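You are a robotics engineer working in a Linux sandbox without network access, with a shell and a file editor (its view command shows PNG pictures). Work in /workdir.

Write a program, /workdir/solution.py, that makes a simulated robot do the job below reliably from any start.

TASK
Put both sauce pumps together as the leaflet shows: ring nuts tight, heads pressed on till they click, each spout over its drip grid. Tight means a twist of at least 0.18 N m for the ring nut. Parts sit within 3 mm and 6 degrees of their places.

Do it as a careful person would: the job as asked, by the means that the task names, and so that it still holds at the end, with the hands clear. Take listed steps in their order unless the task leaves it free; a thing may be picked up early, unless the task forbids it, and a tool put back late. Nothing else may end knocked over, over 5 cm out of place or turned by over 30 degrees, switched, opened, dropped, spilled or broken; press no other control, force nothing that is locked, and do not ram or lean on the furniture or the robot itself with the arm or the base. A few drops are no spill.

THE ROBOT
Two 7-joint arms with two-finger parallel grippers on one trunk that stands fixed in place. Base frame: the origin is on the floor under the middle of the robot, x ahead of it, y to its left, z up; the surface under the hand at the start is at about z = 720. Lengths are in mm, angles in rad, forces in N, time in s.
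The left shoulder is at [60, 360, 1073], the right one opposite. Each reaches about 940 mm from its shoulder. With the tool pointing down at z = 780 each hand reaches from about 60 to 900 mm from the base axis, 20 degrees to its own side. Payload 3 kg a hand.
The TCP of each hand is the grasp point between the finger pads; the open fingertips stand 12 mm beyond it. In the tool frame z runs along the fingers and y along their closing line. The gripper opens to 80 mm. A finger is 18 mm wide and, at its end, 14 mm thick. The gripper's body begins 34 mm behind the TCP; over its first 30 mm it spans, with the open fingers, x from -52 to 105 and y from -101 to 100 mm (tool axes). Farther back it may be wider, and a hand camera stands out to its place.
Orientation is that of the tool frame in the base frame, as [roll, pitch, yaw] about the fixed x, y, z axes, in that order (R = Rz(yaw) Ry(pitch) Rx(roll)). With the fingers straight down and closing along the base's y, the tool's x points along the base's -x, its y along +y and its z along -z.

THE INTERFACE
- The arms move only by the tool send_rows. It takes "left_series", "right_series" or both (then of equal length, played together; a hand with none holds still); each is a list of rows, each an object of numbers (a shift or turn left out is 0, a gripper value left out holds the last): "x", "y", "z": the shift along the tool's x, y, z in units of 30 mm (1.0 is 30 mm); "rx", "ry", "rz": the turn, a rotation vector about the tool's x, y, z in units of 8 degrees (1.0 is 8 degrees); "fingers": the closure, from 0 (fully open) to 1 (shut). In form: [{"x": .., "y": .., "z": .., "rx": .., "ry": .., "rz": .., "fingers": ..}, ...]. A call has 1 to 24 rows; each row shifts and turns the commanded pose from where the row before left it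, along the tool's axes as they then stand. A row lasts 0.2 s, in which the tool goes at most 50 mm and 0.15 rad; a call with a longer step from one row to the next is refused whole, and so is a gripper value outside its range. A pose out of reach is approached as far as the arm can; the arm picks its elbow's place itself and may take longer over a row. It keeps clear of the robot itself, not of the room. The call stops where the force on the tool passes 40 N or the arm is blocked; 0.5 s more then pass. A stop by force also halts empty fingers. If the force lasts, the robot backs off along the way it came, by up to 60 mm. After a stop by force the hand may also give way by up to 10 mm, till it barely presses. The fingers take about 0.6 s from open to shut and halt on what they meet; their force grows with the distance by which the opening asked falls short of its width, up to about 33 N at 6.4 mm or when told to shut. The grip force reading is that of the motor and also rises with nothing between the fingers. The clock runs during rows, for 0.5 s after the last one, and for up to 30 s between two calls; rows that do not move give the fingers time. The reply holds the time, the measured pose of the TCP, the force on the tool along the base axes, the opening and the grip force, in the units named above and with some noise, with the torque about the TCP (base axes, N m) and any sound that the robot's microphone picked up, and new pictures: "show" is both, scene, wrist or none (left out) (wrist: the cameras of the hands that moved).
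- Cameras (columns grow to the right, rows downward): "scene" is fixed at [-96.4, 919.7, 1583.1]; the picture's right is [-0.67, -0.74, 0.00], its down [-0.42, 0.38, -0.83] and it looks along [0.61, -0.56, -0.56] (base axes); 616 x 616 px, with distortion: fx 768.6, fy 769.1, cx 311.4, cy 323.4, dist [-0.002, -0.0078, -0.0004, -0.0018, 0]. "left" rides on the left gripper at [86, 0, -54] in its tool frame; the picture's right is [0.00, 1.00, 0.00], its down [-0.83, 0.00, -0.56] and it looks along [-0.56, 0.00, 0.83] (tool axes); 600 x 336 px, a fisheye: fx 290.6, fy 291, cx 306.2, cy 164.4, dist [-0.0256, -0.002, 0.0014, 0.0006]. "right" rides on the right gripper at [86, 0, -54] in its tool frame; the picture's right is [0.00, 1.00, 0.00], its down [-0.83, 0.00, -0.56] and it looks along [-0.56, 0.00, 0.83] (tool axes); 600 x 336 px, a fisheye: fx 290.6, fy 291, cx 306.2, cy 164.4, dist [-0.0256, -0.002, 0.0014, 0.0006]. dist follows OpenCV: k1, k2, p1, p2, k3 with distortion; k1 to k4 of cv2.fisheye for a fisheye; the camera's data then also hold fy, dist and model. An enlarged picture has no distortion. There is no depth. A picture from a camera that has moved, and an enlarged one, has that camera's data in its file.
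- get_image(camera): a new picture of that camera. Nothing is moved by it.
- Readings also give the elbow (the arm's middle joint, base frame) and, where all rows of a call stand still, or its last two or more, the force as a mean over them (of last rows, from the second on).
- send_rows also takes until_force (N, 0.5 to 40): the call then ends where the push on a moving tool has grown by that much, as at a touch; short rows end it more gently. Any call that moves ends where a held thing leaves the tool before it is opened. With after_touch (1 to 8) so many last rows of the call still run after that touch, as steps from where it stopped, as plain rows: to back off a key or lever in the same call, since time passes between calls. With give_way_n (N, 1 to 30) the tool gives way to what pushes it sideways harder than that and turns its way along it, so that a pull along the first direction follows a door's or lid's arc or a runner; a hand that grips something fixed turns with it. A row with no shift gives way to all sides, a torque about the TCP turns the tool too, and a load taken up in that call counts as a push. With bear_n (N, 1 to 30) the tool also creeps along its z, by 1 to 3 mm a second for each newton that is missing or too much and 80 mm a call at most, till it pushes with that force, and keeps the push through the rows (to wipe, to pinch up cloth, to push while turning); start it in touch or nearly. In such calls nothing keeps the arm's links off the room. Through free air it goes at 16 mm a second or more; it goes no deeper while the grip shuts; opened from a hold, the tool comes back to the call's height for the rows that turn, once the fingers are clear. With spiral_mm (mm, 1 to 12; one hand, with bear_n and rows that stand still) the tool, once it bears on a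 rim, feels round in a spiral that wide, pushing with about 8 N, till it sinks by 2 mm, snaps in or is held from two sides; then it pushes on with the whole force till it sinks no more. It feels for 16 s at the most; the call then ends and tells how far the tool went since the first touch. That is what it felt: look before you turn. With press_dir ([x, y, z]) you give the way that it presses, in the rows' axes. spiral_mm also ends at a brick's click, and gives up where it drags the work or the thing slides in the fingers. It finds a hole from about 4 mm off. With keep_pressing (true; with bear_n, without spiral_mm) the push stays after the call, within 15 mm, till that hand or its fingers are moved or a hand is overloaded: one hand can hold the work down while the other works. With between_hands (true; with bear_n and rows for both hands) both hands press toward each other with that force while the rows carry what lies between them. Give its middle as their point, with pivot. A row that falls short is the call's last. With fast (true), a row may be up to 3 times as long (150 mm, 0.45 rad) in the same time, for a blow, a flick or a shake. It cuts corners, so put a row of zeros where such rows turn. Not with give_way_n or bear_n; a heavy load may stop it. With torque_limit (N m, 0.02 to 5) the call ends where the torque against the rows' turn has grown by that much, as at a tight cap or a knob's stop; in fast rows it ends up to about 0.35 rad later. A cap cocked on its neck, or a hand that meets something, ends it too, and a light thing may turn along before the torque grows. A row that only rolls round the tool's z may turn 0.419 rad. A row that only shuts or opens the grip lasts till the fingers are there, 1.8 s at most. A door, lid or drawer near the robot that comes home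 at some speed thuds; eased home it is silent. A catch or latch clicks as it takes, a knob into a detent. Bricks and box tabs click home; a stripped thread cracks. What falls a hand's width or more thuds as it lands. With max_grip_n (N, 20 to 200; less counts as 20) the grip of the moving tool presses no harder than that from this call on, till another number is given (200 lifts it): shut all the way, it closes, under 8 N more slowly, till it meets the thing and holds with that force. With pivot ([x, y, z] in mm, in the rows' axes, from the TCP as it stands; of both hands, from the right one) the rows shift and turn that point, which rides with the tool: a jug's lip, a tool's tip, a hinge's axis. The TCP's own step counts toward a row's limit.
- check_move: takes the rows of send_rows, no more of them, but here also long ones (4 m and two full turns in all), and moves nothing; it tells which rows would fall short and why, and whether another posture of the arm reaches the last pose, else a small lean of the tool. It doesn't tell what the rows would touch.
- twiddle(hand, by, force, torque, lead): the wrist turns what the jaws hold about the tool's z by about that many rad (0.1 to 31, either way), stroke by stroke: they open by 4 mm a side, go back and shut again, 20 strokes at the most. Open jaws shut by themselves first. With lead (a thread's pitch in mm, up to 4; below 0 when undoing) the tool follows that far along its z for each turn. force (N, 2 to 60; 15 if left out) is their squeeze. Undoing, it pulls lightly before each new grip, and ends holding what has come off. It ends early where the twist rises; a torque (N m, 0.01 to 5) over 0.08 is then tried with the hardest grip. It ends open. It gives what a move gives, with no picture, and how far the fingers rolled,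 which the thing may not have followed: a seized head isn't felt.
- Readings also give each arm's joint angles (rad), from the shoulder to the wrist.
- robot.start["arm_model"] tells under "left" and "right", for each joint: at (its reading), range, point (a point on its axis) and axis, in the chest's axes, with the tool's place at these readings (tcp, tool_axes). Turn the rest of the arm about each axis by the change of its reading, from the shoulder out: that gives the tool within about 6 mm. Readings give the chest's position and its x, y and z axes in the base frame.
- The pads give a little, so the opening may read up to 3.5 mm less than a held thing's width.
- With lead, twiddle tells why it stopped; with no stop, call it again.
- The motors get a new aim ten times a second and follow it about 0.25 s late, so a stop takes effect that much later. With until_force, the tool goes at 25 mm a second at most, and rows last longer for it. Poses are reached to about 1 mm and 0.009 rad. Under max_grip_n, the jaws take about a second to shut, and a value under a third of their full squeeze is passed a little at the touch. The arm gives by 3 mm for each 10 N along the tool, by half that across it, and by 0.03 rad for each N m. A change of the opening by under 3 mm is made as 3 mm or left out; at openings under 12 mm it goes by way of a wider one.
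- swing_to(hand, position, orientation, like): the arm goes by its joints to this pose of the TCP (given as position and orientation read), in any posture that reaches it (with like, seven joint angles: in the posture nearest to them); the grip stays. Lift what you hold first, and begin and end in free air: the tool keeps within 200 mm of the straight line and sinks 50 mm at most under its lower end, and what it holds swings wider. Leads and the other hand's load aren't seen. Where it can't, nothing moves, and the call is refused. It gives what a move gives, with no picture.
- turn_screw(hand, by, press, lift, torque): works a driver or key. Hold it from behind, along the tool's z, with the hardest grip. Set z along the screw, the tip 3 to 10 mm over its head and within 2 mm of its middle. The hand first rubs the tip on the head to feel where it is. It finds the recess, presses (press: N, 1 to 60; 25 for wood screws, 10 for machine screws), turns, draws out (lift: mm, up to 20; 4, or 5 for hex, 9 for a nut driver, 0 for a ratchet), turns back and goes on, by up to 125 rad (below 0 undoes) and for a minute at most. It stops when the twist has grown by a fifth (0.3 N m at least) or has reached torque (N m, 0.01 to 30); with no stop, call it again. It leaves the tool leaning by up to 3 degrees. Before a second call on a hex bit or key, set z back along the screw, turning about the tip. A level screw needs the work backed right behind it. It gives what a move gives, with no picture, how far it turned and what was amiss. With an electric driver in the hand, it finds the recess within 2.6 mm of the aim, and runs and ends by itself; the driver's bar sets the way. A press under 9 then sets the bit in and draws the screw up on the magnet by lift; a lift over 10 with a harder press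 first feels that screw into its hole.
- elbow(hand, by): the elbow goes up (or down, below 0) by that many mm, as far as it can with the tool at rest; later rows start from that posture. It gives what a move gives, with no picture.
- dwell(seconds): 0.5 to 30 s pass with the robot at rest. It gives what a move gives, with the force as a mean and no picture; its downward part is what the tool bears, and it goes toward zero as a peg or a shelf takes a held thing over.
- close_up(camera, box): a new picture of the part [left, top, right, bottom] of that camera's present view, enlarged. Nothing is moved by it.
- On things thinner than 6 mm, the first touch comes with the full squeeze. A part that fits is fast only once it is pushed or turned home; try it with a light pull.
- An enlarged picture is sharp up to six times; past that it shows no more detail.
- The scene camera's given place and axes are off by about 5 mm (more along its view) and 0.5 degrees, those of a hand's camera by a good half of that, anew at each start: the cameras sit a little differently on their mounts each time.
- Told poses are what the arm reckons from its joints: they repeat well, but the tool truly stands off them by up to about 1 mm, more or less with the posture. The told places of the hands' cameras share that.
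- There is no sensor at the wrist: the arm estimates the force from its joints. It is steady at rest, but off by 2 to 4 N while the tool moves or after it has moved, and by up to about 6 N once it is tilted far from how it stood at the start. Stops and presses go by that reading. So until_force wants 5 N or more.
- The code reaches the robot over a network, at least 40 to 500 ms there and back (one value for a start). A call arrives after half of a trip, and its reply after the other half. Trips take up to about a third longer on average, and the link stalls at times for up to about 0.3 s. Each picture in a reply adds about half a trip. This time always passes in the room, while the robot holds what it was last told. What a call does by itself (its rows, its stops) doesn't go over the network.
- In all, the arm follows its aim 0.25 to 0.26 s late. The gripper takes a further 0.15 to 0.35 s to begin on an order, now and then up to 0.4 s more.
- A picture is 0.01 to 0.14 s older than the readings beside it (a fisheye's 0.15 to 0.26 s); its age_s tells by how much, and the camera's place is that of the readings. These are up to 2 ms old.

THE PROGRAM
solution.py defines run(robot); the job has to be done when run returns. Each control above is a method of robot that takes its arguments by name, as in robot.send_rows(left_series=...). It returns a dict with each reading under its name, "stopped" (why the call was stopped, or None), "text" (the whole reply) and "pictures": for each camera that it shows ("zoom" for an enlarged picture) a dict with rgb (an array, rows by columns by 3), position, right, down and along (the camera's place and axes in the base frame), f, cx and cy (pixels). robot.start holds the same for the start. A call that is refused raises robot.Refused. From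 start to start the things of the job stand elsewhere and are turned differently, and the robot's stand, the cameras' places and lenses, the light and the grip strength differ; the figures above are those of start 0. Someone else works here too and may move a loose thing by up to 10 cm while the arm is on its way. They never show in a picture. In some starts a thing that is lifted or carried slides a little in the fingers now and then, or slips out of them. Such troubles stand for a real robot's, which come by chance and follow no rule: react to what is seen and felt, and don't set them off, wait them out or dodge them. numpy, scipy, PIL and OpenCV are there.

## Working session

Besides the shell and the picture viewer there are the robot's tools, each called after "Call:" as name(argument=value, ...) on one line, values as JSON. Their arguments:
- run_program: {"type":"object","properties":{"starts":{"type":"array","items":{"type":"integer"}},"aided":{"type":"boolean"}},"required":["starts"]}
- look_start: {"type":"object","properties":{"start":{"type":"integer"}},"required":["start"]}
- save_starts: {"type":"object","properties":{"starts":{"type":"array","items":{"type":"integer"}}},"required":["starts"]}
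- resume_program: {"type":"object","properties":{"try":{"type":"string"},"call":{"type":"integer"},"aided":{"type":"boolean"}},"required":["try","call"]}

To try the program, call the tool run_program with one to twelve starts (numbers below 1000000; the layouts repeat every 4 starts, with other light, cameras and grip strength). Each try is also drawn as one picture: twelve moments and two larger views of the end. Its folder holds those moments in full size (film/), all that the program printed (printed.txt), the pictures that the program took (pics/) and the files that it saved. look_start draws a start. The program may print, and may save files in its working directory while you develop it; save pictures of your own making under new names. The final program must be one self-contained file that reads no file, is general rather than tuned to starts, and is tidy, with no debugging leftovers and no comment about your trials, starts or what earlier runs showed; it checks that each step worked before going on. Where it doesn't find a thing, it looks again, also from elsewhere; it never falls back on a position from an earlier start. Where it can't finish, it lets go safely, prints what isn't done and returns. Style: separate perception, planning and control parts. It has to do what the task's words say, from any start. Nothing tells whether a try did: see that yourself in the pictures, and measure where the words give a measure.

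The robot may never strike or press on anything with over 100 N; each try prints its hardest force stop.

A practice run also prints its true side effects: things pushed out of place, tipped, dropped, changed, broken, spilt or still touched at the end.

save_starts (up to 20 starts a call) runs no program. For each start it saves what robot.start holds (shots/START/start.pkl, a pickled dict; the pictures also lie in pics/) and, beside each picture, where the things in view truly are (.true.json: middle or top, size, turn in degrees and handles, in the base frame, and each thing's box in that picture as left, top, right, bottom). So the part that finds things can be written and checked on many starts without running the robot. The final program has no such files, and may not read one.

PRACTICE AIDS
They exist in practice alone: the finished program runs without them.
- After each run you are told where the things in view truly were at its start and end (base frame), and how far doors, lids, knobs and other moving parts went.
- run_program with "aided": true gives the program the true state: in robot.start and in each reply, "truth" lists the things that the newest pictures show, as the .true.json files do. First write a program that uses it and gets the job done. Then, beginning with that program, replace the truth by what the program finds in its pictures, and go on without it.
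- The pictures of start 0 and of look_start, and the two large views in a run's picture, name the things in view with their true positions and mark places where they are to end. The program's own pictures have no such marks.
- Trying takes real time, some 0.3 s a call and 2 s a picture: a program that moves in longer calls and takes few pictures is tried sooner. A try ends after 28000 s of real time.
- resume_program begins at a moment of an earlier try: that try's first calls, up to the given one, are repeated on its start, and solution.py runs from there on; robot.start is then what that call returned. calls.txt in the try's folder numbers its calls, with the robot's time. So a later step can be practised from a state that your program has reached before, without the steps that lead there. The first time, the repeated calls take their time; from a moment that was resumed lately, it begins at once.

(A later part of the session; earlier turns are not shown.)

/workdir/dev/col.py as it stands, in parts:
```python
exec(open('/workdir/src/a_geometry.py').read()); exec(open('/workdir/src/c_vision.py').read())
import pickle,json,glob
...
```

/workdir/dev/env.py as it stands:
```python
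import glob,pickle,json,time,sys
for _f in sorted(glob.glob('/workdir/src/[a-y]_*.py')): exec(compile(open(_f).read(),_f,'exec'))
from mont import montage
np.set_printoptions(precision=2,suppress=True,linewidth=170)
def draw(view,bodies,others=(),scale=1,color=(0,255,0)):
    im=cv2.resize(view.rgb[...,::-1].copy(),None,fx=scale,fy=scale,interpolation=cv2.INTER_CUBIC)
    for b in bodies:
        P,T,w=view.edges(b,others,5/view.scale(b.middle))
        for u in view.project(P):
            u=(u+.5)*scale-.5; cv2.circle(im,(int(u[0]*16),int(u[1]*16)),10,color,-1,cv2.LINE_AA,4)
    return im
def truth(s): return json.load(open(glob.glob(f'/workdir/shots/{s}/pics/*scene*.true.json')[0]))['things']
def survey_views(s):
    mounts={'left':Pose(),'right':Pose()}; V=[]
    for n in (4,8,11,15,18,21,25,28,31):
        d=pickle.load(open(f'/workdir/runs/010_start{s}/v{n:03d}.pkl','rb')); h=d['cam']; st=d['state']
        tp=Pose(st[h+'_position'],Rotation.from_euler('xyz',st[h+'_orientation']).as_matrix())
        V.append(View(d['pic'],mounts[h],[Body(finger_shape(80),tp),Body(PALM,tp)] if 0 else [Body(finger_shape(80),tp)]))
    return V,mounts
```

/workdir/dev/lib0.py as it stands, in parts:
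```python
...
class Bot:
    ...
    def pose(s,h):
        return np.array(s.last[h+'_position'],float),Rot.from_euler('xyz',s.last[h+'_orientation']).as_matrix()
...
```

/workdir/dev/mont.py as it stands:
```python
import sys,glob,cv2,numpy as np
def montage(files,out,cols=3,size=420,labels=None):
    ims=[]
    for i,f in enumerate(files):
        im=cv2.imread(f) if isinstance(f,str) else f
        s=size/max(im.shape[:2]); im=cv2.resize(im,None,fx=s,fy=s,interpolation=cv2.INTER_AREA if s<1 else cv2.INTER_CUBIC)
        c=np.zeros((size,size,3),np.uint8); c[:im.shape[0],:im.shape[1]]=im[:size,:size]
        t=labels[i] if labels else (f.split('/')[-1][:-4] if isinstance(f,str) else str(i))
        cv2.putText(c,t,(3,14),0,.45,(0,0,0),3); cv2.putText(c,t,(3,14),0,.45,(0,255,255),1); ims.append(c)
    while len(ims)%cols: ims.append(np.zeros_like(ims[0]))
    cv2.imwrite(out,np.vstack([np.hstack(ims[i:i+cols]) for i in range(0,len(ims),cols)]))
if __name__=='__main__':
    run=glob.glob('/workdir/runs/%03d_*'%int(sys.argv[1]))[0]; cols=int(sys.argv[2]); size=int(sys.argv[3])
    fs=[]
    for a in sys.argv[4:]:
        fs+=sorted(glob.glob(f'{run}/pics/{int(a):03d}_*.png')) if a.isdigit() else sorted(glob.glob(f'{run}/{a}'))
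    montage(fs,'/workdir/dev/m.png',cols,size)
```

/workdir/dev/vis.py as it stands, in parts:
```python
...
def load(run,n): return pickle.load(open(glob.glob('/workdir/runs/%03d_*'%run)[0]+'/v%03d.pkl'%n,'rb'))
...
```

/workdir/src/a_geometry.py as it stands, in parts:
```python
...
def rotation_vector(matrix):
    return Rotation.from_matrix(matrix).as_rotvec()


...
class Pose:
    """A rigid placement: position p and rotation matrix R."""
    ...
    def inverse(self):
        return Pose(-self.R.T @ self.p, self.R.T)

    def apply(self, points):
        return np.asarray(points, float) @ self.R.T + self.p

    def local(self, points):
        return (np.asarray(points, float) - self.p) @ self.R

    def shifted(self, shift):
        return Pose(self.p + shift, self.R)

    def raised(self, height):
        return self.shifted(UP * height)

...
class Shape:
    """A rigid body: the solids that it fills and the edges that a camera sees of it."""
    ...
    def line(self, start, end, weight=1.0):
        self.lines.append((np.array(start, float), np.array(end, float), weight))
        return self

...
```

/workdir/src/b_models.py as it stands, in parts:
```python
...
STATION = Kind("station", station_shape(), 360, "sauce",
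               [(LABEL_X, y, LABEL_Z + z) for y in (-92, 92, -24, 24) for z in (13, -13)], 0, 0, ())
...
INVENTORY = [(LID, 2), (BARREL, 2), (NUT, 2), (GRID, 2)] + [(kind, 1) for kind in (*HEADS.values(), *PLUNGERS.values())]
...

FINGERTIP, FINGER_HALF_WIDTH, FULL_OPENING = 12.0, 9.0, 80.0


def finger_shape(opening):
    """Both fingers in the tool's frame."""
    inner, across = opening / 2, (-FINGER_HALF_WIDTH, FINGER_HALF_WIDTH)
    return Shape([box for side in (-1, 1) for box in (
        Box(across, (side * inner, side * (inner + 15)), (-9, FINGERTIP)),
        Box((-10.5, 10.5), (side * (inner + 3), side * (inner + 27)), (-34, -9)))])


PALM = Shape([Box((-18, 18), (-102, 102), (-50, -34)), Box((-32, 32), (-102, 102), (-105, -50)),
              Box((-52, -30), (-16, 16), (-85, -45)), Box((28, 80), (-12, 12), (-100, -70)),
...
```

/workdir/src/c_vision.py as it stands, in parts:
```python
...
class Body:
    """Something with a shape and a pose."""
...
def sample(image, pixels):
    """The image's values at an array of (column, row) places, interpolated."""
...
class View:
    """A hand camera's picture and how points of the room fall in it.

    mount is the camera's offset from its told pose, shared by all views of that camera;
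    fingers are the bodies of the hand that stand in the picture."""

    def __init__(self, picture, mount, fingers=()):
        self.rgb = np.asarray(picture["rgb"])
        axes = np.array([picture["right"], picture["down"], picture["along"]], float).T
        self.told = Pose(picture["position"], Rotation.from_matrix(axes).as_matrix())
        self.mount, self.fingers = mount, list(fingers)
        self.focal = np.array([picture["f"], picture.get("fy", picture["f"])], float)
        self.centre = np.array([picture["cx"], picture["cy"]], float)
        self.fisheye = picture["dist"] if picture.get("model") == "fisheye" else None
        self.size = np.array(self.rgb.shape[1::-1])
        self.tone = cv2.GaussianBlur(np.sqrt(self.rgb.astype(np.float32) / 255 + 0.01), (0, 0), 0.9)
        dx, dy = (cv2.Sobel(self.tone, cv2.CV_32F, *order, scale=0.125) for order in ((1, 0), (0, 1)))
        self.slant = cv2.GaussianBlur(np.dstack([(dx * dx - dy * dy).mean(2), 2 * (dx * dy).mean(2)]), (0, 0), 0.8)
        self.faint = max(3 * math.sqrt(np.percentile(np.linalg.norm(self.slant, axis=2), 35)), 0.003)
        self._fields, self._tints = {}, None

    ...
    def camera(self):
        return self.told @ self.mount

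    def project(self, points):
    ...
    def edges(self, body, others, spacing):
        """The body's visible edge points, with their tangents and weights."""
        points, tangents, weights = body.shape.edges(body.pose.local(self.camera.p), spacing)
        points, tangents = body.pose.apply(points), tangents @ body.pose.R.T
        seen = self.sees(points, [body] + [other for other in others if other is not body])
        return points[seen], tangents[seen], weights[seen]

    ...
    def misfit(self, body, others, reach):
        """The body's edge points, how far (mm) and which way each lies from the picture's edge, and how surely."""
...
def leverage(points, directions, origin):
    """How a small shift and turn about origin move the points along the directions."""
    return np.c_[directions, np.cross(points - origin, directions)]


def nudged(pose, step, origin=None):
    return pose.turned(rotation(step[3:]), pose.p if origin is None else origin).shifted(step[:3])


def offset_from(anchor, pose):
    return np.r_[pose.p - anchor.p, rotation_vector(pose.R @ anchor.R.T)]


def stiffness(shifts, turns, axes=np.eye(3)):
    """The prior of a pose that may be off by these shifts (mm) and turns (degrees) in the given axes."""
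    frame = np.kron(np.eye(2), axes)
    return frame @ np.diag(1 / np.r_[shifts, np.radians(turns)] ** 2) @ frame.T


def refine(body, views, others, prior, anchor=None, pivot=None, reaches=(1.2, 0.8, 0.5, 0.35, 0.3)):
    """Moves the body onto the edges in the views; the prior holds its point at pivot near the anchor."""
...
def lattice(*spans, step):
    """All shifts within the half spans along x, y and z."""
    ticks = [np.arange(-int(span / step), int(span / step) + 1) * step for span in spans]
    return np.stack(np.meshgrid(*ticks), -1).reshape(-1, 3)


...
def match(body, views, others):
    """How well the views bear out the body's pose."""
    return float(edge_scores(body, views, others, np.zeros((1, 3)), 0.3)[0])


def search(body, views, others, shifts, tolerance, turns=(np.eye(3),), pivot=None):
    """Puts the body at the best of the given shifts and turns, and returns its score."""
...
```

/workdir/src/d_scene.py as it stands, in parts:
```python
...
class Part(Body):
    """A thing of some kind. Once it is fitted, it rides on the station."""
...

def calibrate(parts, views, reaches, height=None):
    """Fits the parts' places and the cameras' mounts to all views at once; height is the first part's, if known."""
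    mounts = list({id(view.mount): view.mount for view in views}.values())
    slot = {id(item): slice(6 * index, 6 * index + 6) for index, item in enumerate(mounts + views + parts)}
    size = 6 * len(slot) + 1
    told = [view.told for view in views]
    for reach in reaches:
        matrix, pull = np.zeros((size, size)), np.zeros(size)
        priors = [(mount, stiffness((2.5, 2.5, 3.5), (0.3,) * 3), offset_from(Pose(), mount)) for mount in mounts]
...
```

View /workdir/dev/m.png

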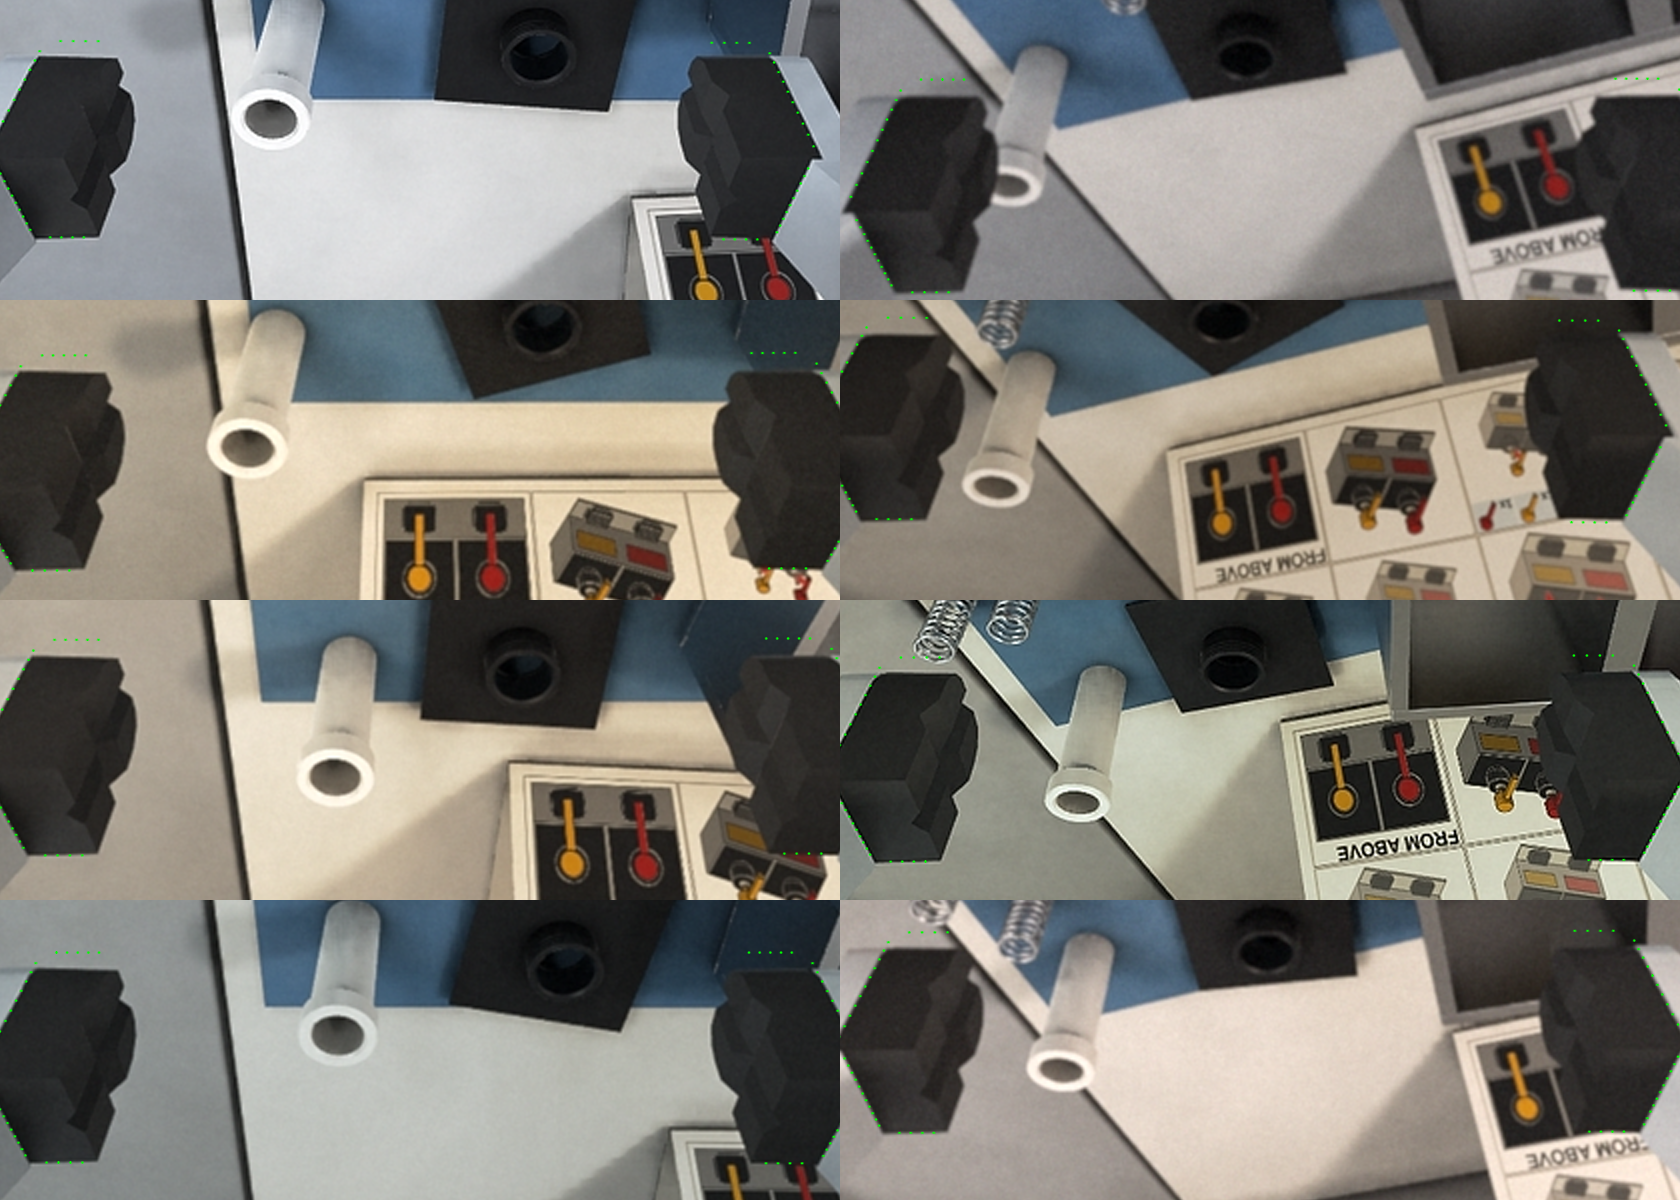

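```bash
cd /workdir/src; python3 - <<'E'
s=open('c_vision.py').read()
a=s.index('    mount is the camera'); b=s.index('        self.focal =')
s=s[:a]+'''    tool and opening are the hand's at that time; mount is the camera's offset from its told pose,
    in the tool's frame, shared by all views of that camera."""

    def __init__(self, picture, tool, opening, mount):
        self.rgb = np.asarray(picture["rgb"])
        axes = np.array([picture["right"], picture["down"], picture["along"]], float).T
        self.lens = tool.inverse() @ Pose(picture["position"], Rotation.from_matrix(axes).as_matrix())
        self.tool, self.mount, self.fingers = tool, mount, [Body(finger_shape(opening), tool)]
'''+s[b:]
s=s.replace("return self.told @ self.mount","return self.tool @ self.mount @ self.lens")
open('c_vision.py','w').write(s)
s=open('b_models.py').read()
s=s.replace('''PALM = Shape(''','''def pad_shape(opening):
    """The edges of the finger pads that their own camera sees best."""
    shape = Shape([Box((-1, 1), (-1, 1), (20, 22))])
    for side in (-1, 1):
        inner, outer, back, rim = side * (opening / 2 + np.array([2.5, 8.0, PAD_BACK, PAD_RIM]))
        shape.line((9, rim, -7), (9, rim, 7)).line((8, back, PAD_HEEL), (-8, back, PAD_HEEL))
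        shape.line((9, inner, PAD_TOE), (9, outer, PAD_TOE)).line((-9, inner, PAD_HEEL), (-9, outer, PAD_HEEL))
    return shape


PALM = Shape(''').replace('''FULL_OPENING = 12.0, 9.0, 80.0
''','''FULL_OPENING = 12.0, 9.0, 80.0
PAD_RIM, PAD_BACK, PAD_HEEL, PAD_TOE = 10.3, 9.4, -9.0, 9.0
''')
open('b_models.py','w').write(s)
s=open('d_scene.py').read()
a=s.index('def calibrate')
s=s[:a]+'''def align_on_fingers(views, opening):
    """Shifts a camera's mount till the finger pads show where they are, and returns the match."""
    mount, shape = views[0].mount, pad_shape(opening)
    poses = [(view.tool, view.fingers) for view in views]
    for view in views:
        view.tool, view.fingers = Pose(), []
    pads = Body(shape, Pose())
    search(pads, views, [], lattice(12, 9, 12, step=0.75), 0.8)
    refine(pads, views, [], stiffness((9, 9, 9), (0.001,) * 3), reaches=(0.6, 0.4, 0.3))
    score = match(pads, views, [])
    for view, (tool, fingers) in zip(views, poses):
        view.tool, view.fingers = tool, fingers
    mount.p = mount.p - pads.pose.p
    return score


def calibrate(parts, views, anchors, reaches, height=None):
    """Fits the parts' places, the mat's height and the cameras' mounts to all views at once.

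    anchors are pairs of a mount and the pose that it is held near."""
    mounts = [mount for mount, _ in anchors]
    slot = {id(item): slice(6 * index, 6 * index + 6) for index, item in enumerate(mounts + views + parts)}
    size = 6 * len(slot) + 1
    for reach in reaches:
        matrix, pull = np.zeros((size, size)), np.zeros(size)
        priors = [(mount, stiffness((FS,) * 3, (0.3,) * 3), offset_from(anchor, mount)) for mount, anchor in anchors]
        priors += [(view, stiffness((0.4,) * 3, (0.04,) * 3), offset_from(view.fingers[0].pose, view.tool)) for view in views]
        priors += [(part, stiffness((5, 5, 0.01), (0.001, 0.001, 5 if part.kind.period else 0.001)), np.zeros(6))
                   for part in parts]
        for item, prior, offset in priors:
            matrix[slot[id(item)], slot[id(item)]] += prior
            pull[slot[id(item)]] -= prior @ offset
        matrix[-1, -1] += 0.1 if height is None else 1e6
        pull[-1] += 0 if height is None else 1e6 * (height - parts[0].pose.p[2])
        for part, view in itertools.product(parts, views):
            points, gaps, directions, precision = view.misfit(part, parts, reach)
            by_hand = -leverage(points, directions, view.tool.p)
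            rows = np.c_[leverage(points, directions, part.pose.p), by_hand,
                         by_hand @ np.kron(np.eye(2), view.tool.R), directions[:, 2]]
            columns = np.r_[slot[id(part)], slot[id(view)], slot[id(view.mount)], size - 1]
            matrix[np.ix_(columns, columns)] += rows.T @ (rows * precision[:, None])
            pull[columns] += rows.T @ (gaps * precision)
        step = np.linalg.solve(matrix, pull)
        for mount in mounts:
            moved = nudged(mount, step[slot[id(mount)]])
            mount.p, mount.R = moved.p, moved.R
        for view in views:
            view.tool = nudged(view.tool, step[slot[id(view)]])
        for part in parts:
            part.pose = nudged(part.pose, step[slot[id(part)]]).raised(step[-1])
FS=0.4
'''
open('d_scene.py','w').write(s)
s=open('../dev/env.py').read()
s=s.replace("V.append(View(d['pic'],mounts[h],[Body(finger_shape(80),tp),Body(PALM,tp)] if 0 else [Body(finger_shape(80),tp)]))",
"""s0=pickle.load(open(f'/workdir/shots/{s}/start.pkl','rb')); lens=Pose(s0[h+'_position'],Rotation.from_euler('xyz',s0[h+'_orientation']).as_matrix()).local(s0['pictures'][h]['position'])
        tp=tp.shifted(d['pic']['position']-tp.apply(lens)); V.append(View(d['pic'],tp,80,mounts[h]))""")
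s+="\nKINDS={k.name:k for k in [STATION]+[k for k,_ in INVENTORY]}\ndef layout(i): return [Part(KINDS[n],Pose(p,R)) for n,p,R in pickle.load(open(f'/workdir/dev/lay{i}.pkl','rb'))]\n"
open('../dev/env.py','w').write(s)
E
cd ../dev; cat > t5.py <<'E'
import env
from env import *
env.FS=2.0; env.PAD_TOE=7.
for s in (8,17,10,3):
    V,mounts=survey_views(s); parts=layout(s%4)
    sc=[align_on_fingers(V[:3],80),align_on_fingers(V[3:],80)]
    for m in mounts.values(): m.p+=[-2,0,3.4]
    anch=[(m,Pose(m.p)) for m in mounts.values()]
    calibrate(parts,V,anch,(4,3,2,1.5,1,1,1,1),723.)
    for h,vs in (('right',V[:3]),('left',V[3:])):
        for v in vs: v.tool=Pose(); v.fingers=[]
        out=[]
        sh=pad_shape(80)
        for i in range(4):
            one=Shape([Box((-1,1),(-1,1),(20,22))]); one.lines=[sh.lines[i],sh.lines[i+4]]
            g=np.arange(-5,5,.1); sc_=[]
            for x in g:
                o=Shape([Box((-1,1),(-1,1),(20,22))]); 
                for k,(a,b,w) in enumerate(one.lines):
                    d=np.array([0,(2*k-1)*x,0]) if i<2 else np.array([0,0,x]); o.line(a+d,b+d)
                B=Body(o,Pose()); t=0
                for v in vs:
                    P,T_,w=v.edges(B,[],1); t+=sample(np.sqrt(np.linalg.norm(v.slant,axis=2)) if not hasattr(v,'mag') else v.mag,v.project(P)).mean(); v.__dict__.setdefault('mag',np.sqrt(np.linalg.norm(v.slant,axis=2)))
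                sc_.append(t)
            out.append(g[np.argmax(sc_)])
        print(s,h,np.array(sc),'mount',mounts[h].p,np.degrees(rotation_vector(mounts[h].R)),'rim,back,toe,heel',np.array(out))
E
python3 t5.py
```

```text
8 right [0.89 0.91] mount [ 5.49  2.83 -6.68] [ 0.02 -0.16 -0.02] rim,back,toe,heel [-0.9 -3.4  1.7  2.7]
8 left [0.89 0.91] mount [ 2.38 -3.82 -0.57] [-0.22  0.12 -0.1 ] rim,back,toe,heel [-0.5 -3.4  1.9  3. ]
17 right [0.89 0.86] mount [-1.99  0.5   0.12] [-0.05 -0.18  0.02] rim,back,toe,heel [-0.9 -3.5  1.5  2.6]
17 left [0.89 0.86] mount [-0.75  2.09 -6.87] [-0.27 -0.13 -0.18] rim,back,toe,heel [-1.7 -3.6  0.1  1.9]
10 right [0.89 0.89] mount [-2.86 -2.45  0.11] [-0.05 -0.08  0.05] rim,back,toe,heel [-1.  -4.1  2.   3.2]
10 left [0.89 0.89] mount [ 3.17  0.94 -3.52] [-0.02  0.21  0.23] rim,back,toe,heel [-1.6 -3.2  0.7  1.9]
3 right [0.91 0.86] mount [-1.08 -2.06 -1.6 ] [0.19 0.18 0.1 ] rim,back,toe,heel [-1.2 -4.2  0.5  2.1]
3 left [0.91 0.86] mount [ 1.55  0.88 -6.89] [-0.01  0.17  0.12] rim,back,toe,heel [-1.6 -2.6 -0.3  1.4]
```

```bash
cd /workdir/src; python3 - <<'E'
s=open('b_models.py').read()
s=s.replace("PAD_RIM, PAD_BACK, PAD_HEEL, PAD_TOE = 10.3, 9.4, -9.0, 9.0\n","")
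a=s.index("        inner, outer, back, rim"); b=s.index("    return shape",a)
s=s[:a]+'''        inner, outer, back, rim = side * (opening / 2 + np.array([2.5, 7.0, 5.9, 9.2]))
        shape.line((9, rim, -6), (9, rim, 6)).line((8, back, -9), (-6, back, -9))
        shape.line((9, inner, 8), (9, outer, 8)).line((-9, inner, -6.6), (-9, outer, -6.6))
'''+s[b:]
open('b_models.py','w').write(s)
E
cd ../dev; cat > t5.py <<'E'
import env
from env import *
M=[]
for s in range(20):
    s0=pickle.load(open(f'/workdir/shots/{s}/start.pkl','rb'))
    for h in ('left','right'):
        tp=Pose(s0[h+'_position'],Rotation.from_euler('xyz',s0[h+'_orientation']).as_matrix())
        v=View(s0['pictures'][h],tp,80,Pose()); sc=align_on_fingers([v],80); M.append(np.r_[v.mount.p,sc,v.lens.p])
M=np.array(M); print(M.mean(0),M.std(0),np.median(M,0),M[:,3].min(),np.abs(M[:,:3]).max(0)); print(M[:2])
for s in (8,17,10,3):
    V,mounts=survey_views(s); parts=layout(s%4)
    sc=[align_on_fingers(V[:3],80),align_on_fingers(V[3:],80)]
    anch=[(m,Pose(m.p)) for m in mounts.values()]
    calibrate(parts,V,anch,(4,3,2,1.5,1,1,1,1)); T=truth(s)
    E=np.array([p.pose.p[:2]-min(T,key=lambda t:np.linalg.norm(np.array(t['centre'][:2])-p.pose.p[:2]))['centre'][:2] for p in parts]); E=E[np.abs(E).max(1)<9]
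    print(s,np.array(sc),[(a.p,m.p-a.p,np.degrees(rotation_vector(m.R))) for m,a in anch],'z',parts[0].pose.p[2].round(2),E.mean(0),E.std(0),np.mean([match(p,V,parts) for p in parts]).round(3))
E
python3 t5.py | sed 's/array//g'
```

```text
[  0.15   0.2   -3.12   0.71  86.3    0.07 -53.38] [2.92 2.12 3.   0.03 1.04 0.87 0.43] [  0.77   0.49  -3.48   0.71  86.3    0.09 -53.37] 0.6554220364892945 [6.36 5.94 9.47]
[[  0.81  -0.86  -5.76   0.66  86.     1.17 -53.  ]
 [  0.74   1.83   0.05   0.77  86.79  -0.4  -53.87]]
8 [0.86 0.83] [(([ 1.37, -3.82, -0.59]), ([0.52, 0.08, 0.17]), ([-0.22,  0.14, -0.1 ])), (([ 4.66,  3.22, -6.44]), ([ 0.3 , -0.21, -0.03]), ([ 0.02, -0.15, -0.02]))] z 722.79 [-0.03 -0.15] [0.58 0.71] 0.808
17 [0.86 0.86] [(([ 0.02,  1.76, -6.52]), ([-0.48,  0.21,  0.01]), ([-0.28, -0.14, -0.21])), (([-2.32,  0.51,  0.12]), ([ 0.25, -0.04,  0.19]), ([-0.05, -0.16, -0.  ]))] z 722.64 [ 1.05 -0.22] [0.45 0.86] 0.802
10 [0.86 0.87] [(([ 3.93,  1.22, -3.3 ]), ([-0.48, -0.16, -0.17]), ([-0.01,  0.21,  0.21])), (([-3.13, -2.42, -0.54]), ([0.19, 0.03, 0.36]), ([-0.04, -0.05,  0.03]))] z 723.0 [ 1.32 -0.72] [0.51 0.68] 0.817
3 [0.88 0.84] [(([ 2.27,  0.63, -6.  ]), ([-0.26,  0.26, -0.08]), ([-0.01,  0.16,  0.13])), (([-0.07, -1.5 , -1.68]), ([-0.36, -0.26,  0.5 ]), ([0.22, 0.18, 0.13]))] z 722.2 [1.95 0.78] [0.57 1.03] 0.799
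```

```bash
cd /workdir/dev; cat > t5.py <<'E'
import env
from env import *
def cost(parts,V):
    t=0;n=0
    for p in parts:
        for v in V:
            P,g,D,pr=v.misfit(p,parts,1.0); t+=pr.sum(); n+=len(g)
    return t/n
for s in [int(a) for a in sys.argv[1:]]:
  for fs in (0.99,1.0,1.01):
    V,mounts=survey_views(s); parts=layout(s%4)
    for v in V: v.focal*=fs
    sc=[align_on_fingers(V[:3],80),align_on_fingers(V[3:],80)]
    anch=[(m,Pose(m.p)) for m in mounts.values()]; env.FS=5
    calibrate(parts,V,anch,(4,3,2,1.5,1,1,1,1),723); T=truth(s)
    X=np.array([p.pose.p[:2] for p in parts])
    E=np.array([p.pose.p[:2]-min(T,key=lambda t:np.linalg.norm(np.array(t['centre'][:2])-p.pose.p[:2]))['centre'][:2] for p in parts]); k=np.abs(E).max(1)<9; E=E[k]; X=X[k]
    dv=np.array([offset_from(v.fingers[0].pose,v.tool) for v in V])
    print(s,fs,[m.p for m,a in anch],'scale%',np.round(100*np.polyfit(X[:,1],E[:,1],1)[0],2),E.mean(0),'cost',round(cost(parts,V),4),'viewdev',np.sqrt((dv[:,:3]**2).mean()).round(2),np.degrees(np.sqrt((dv[:,3:]**2).mean())).round(3))
E
(python3 t5.py 8 17 > o1.txt & python3 t5.py 10 3 > o2.txt; wait); cat o1.txt o2.txt | sed 's/array//g'
```

```text
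8 0.99 [([ 0.34, -3.77,  1.99]), ([ 3.3 ,  3.27, -4.05])] scale% 0.31 [-0.45 -0.36] cost 0.4897 viewdev 0.29 0.026
8 1.0 [([ 2.43, -3.83, -0.55]), ([ 5.52,  2.82, -6.67])] scale% 0.28 [-0.46 -0.27] cost 0.4988 viewdev 0.28 0.021
8 1.01 [([ 4.53, -3.84, -3.14]), ([ 7.73,  2.28, -9.38])] scale% 0.26 [-0.43 -0.24] cost 0.4939 viewdev 0.33 0.02
17 0.99 [([-3.04,  2.31, -4.27]), ([-4.22,  1.18,  2.6 ])] scale% 0.34 [ 1.28 -0.06] cost 0.5015 viewdev 0.27 0.021
17 1.0 [([-0.76,  2.09, -6.88]), ([-1.97,  0.51,  0.1 ])] scale% 0.29 [ 1.18 -0.21] cost 0.5065 viewdev 0.26 0.014
17 1.01 [([ 1.41,  2.02, -9.53]), ([ 0.23, -0.19, -2.39])] scale% 0.28 [ 1.25 -0.32] cost 0.4995 viewdev 0.29 0.017
10 0.99 [([ 0.92,  1.07, -0.83]), ([-5.09, -1.9 ,  2.63])] scale% 0.27 [ 1.53 -0.81] cost 0.5446 viewdev 0.2 0.024
10 1.0 [([ 3.16,  0.93, -3.52]), ([-2.86, -2.45,  0.12])] scale% 0.22 [ 1.46 -0.83] cost 0.5576 viewdev 0.22 0.016
10 1.01 [([ 5.43,  0.82, -6.23]), ([-0.69, -3.04, -2.54])] scale% 0.18 [ 1.28 -0.88] cost 0.5492 viewdev 0.29 0.021
3 0.99 [([-0.77,  1.  , -4.18]), ([-3.5 , -1.5 ,  1.03])] scale% 0.38 [2.42 0.9 ] cost 0.4512 viewdev 0.42 0.024
3 1.0 [([ 1.52,  0.87, -6.9 ]), ([-1.13, -2.08, -1.57])] scale% 0.35 [2.37 0.76] cost 0.4596 viewdev 0.46 0.021
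3 1.01 [([ 3.79,  0.79, -9.59]), ([ 1.1 , -2.71, -4.12])] scale% 0.33 [2.35 0.66] cost 0.4529 viewdev 0.5 0.024
```

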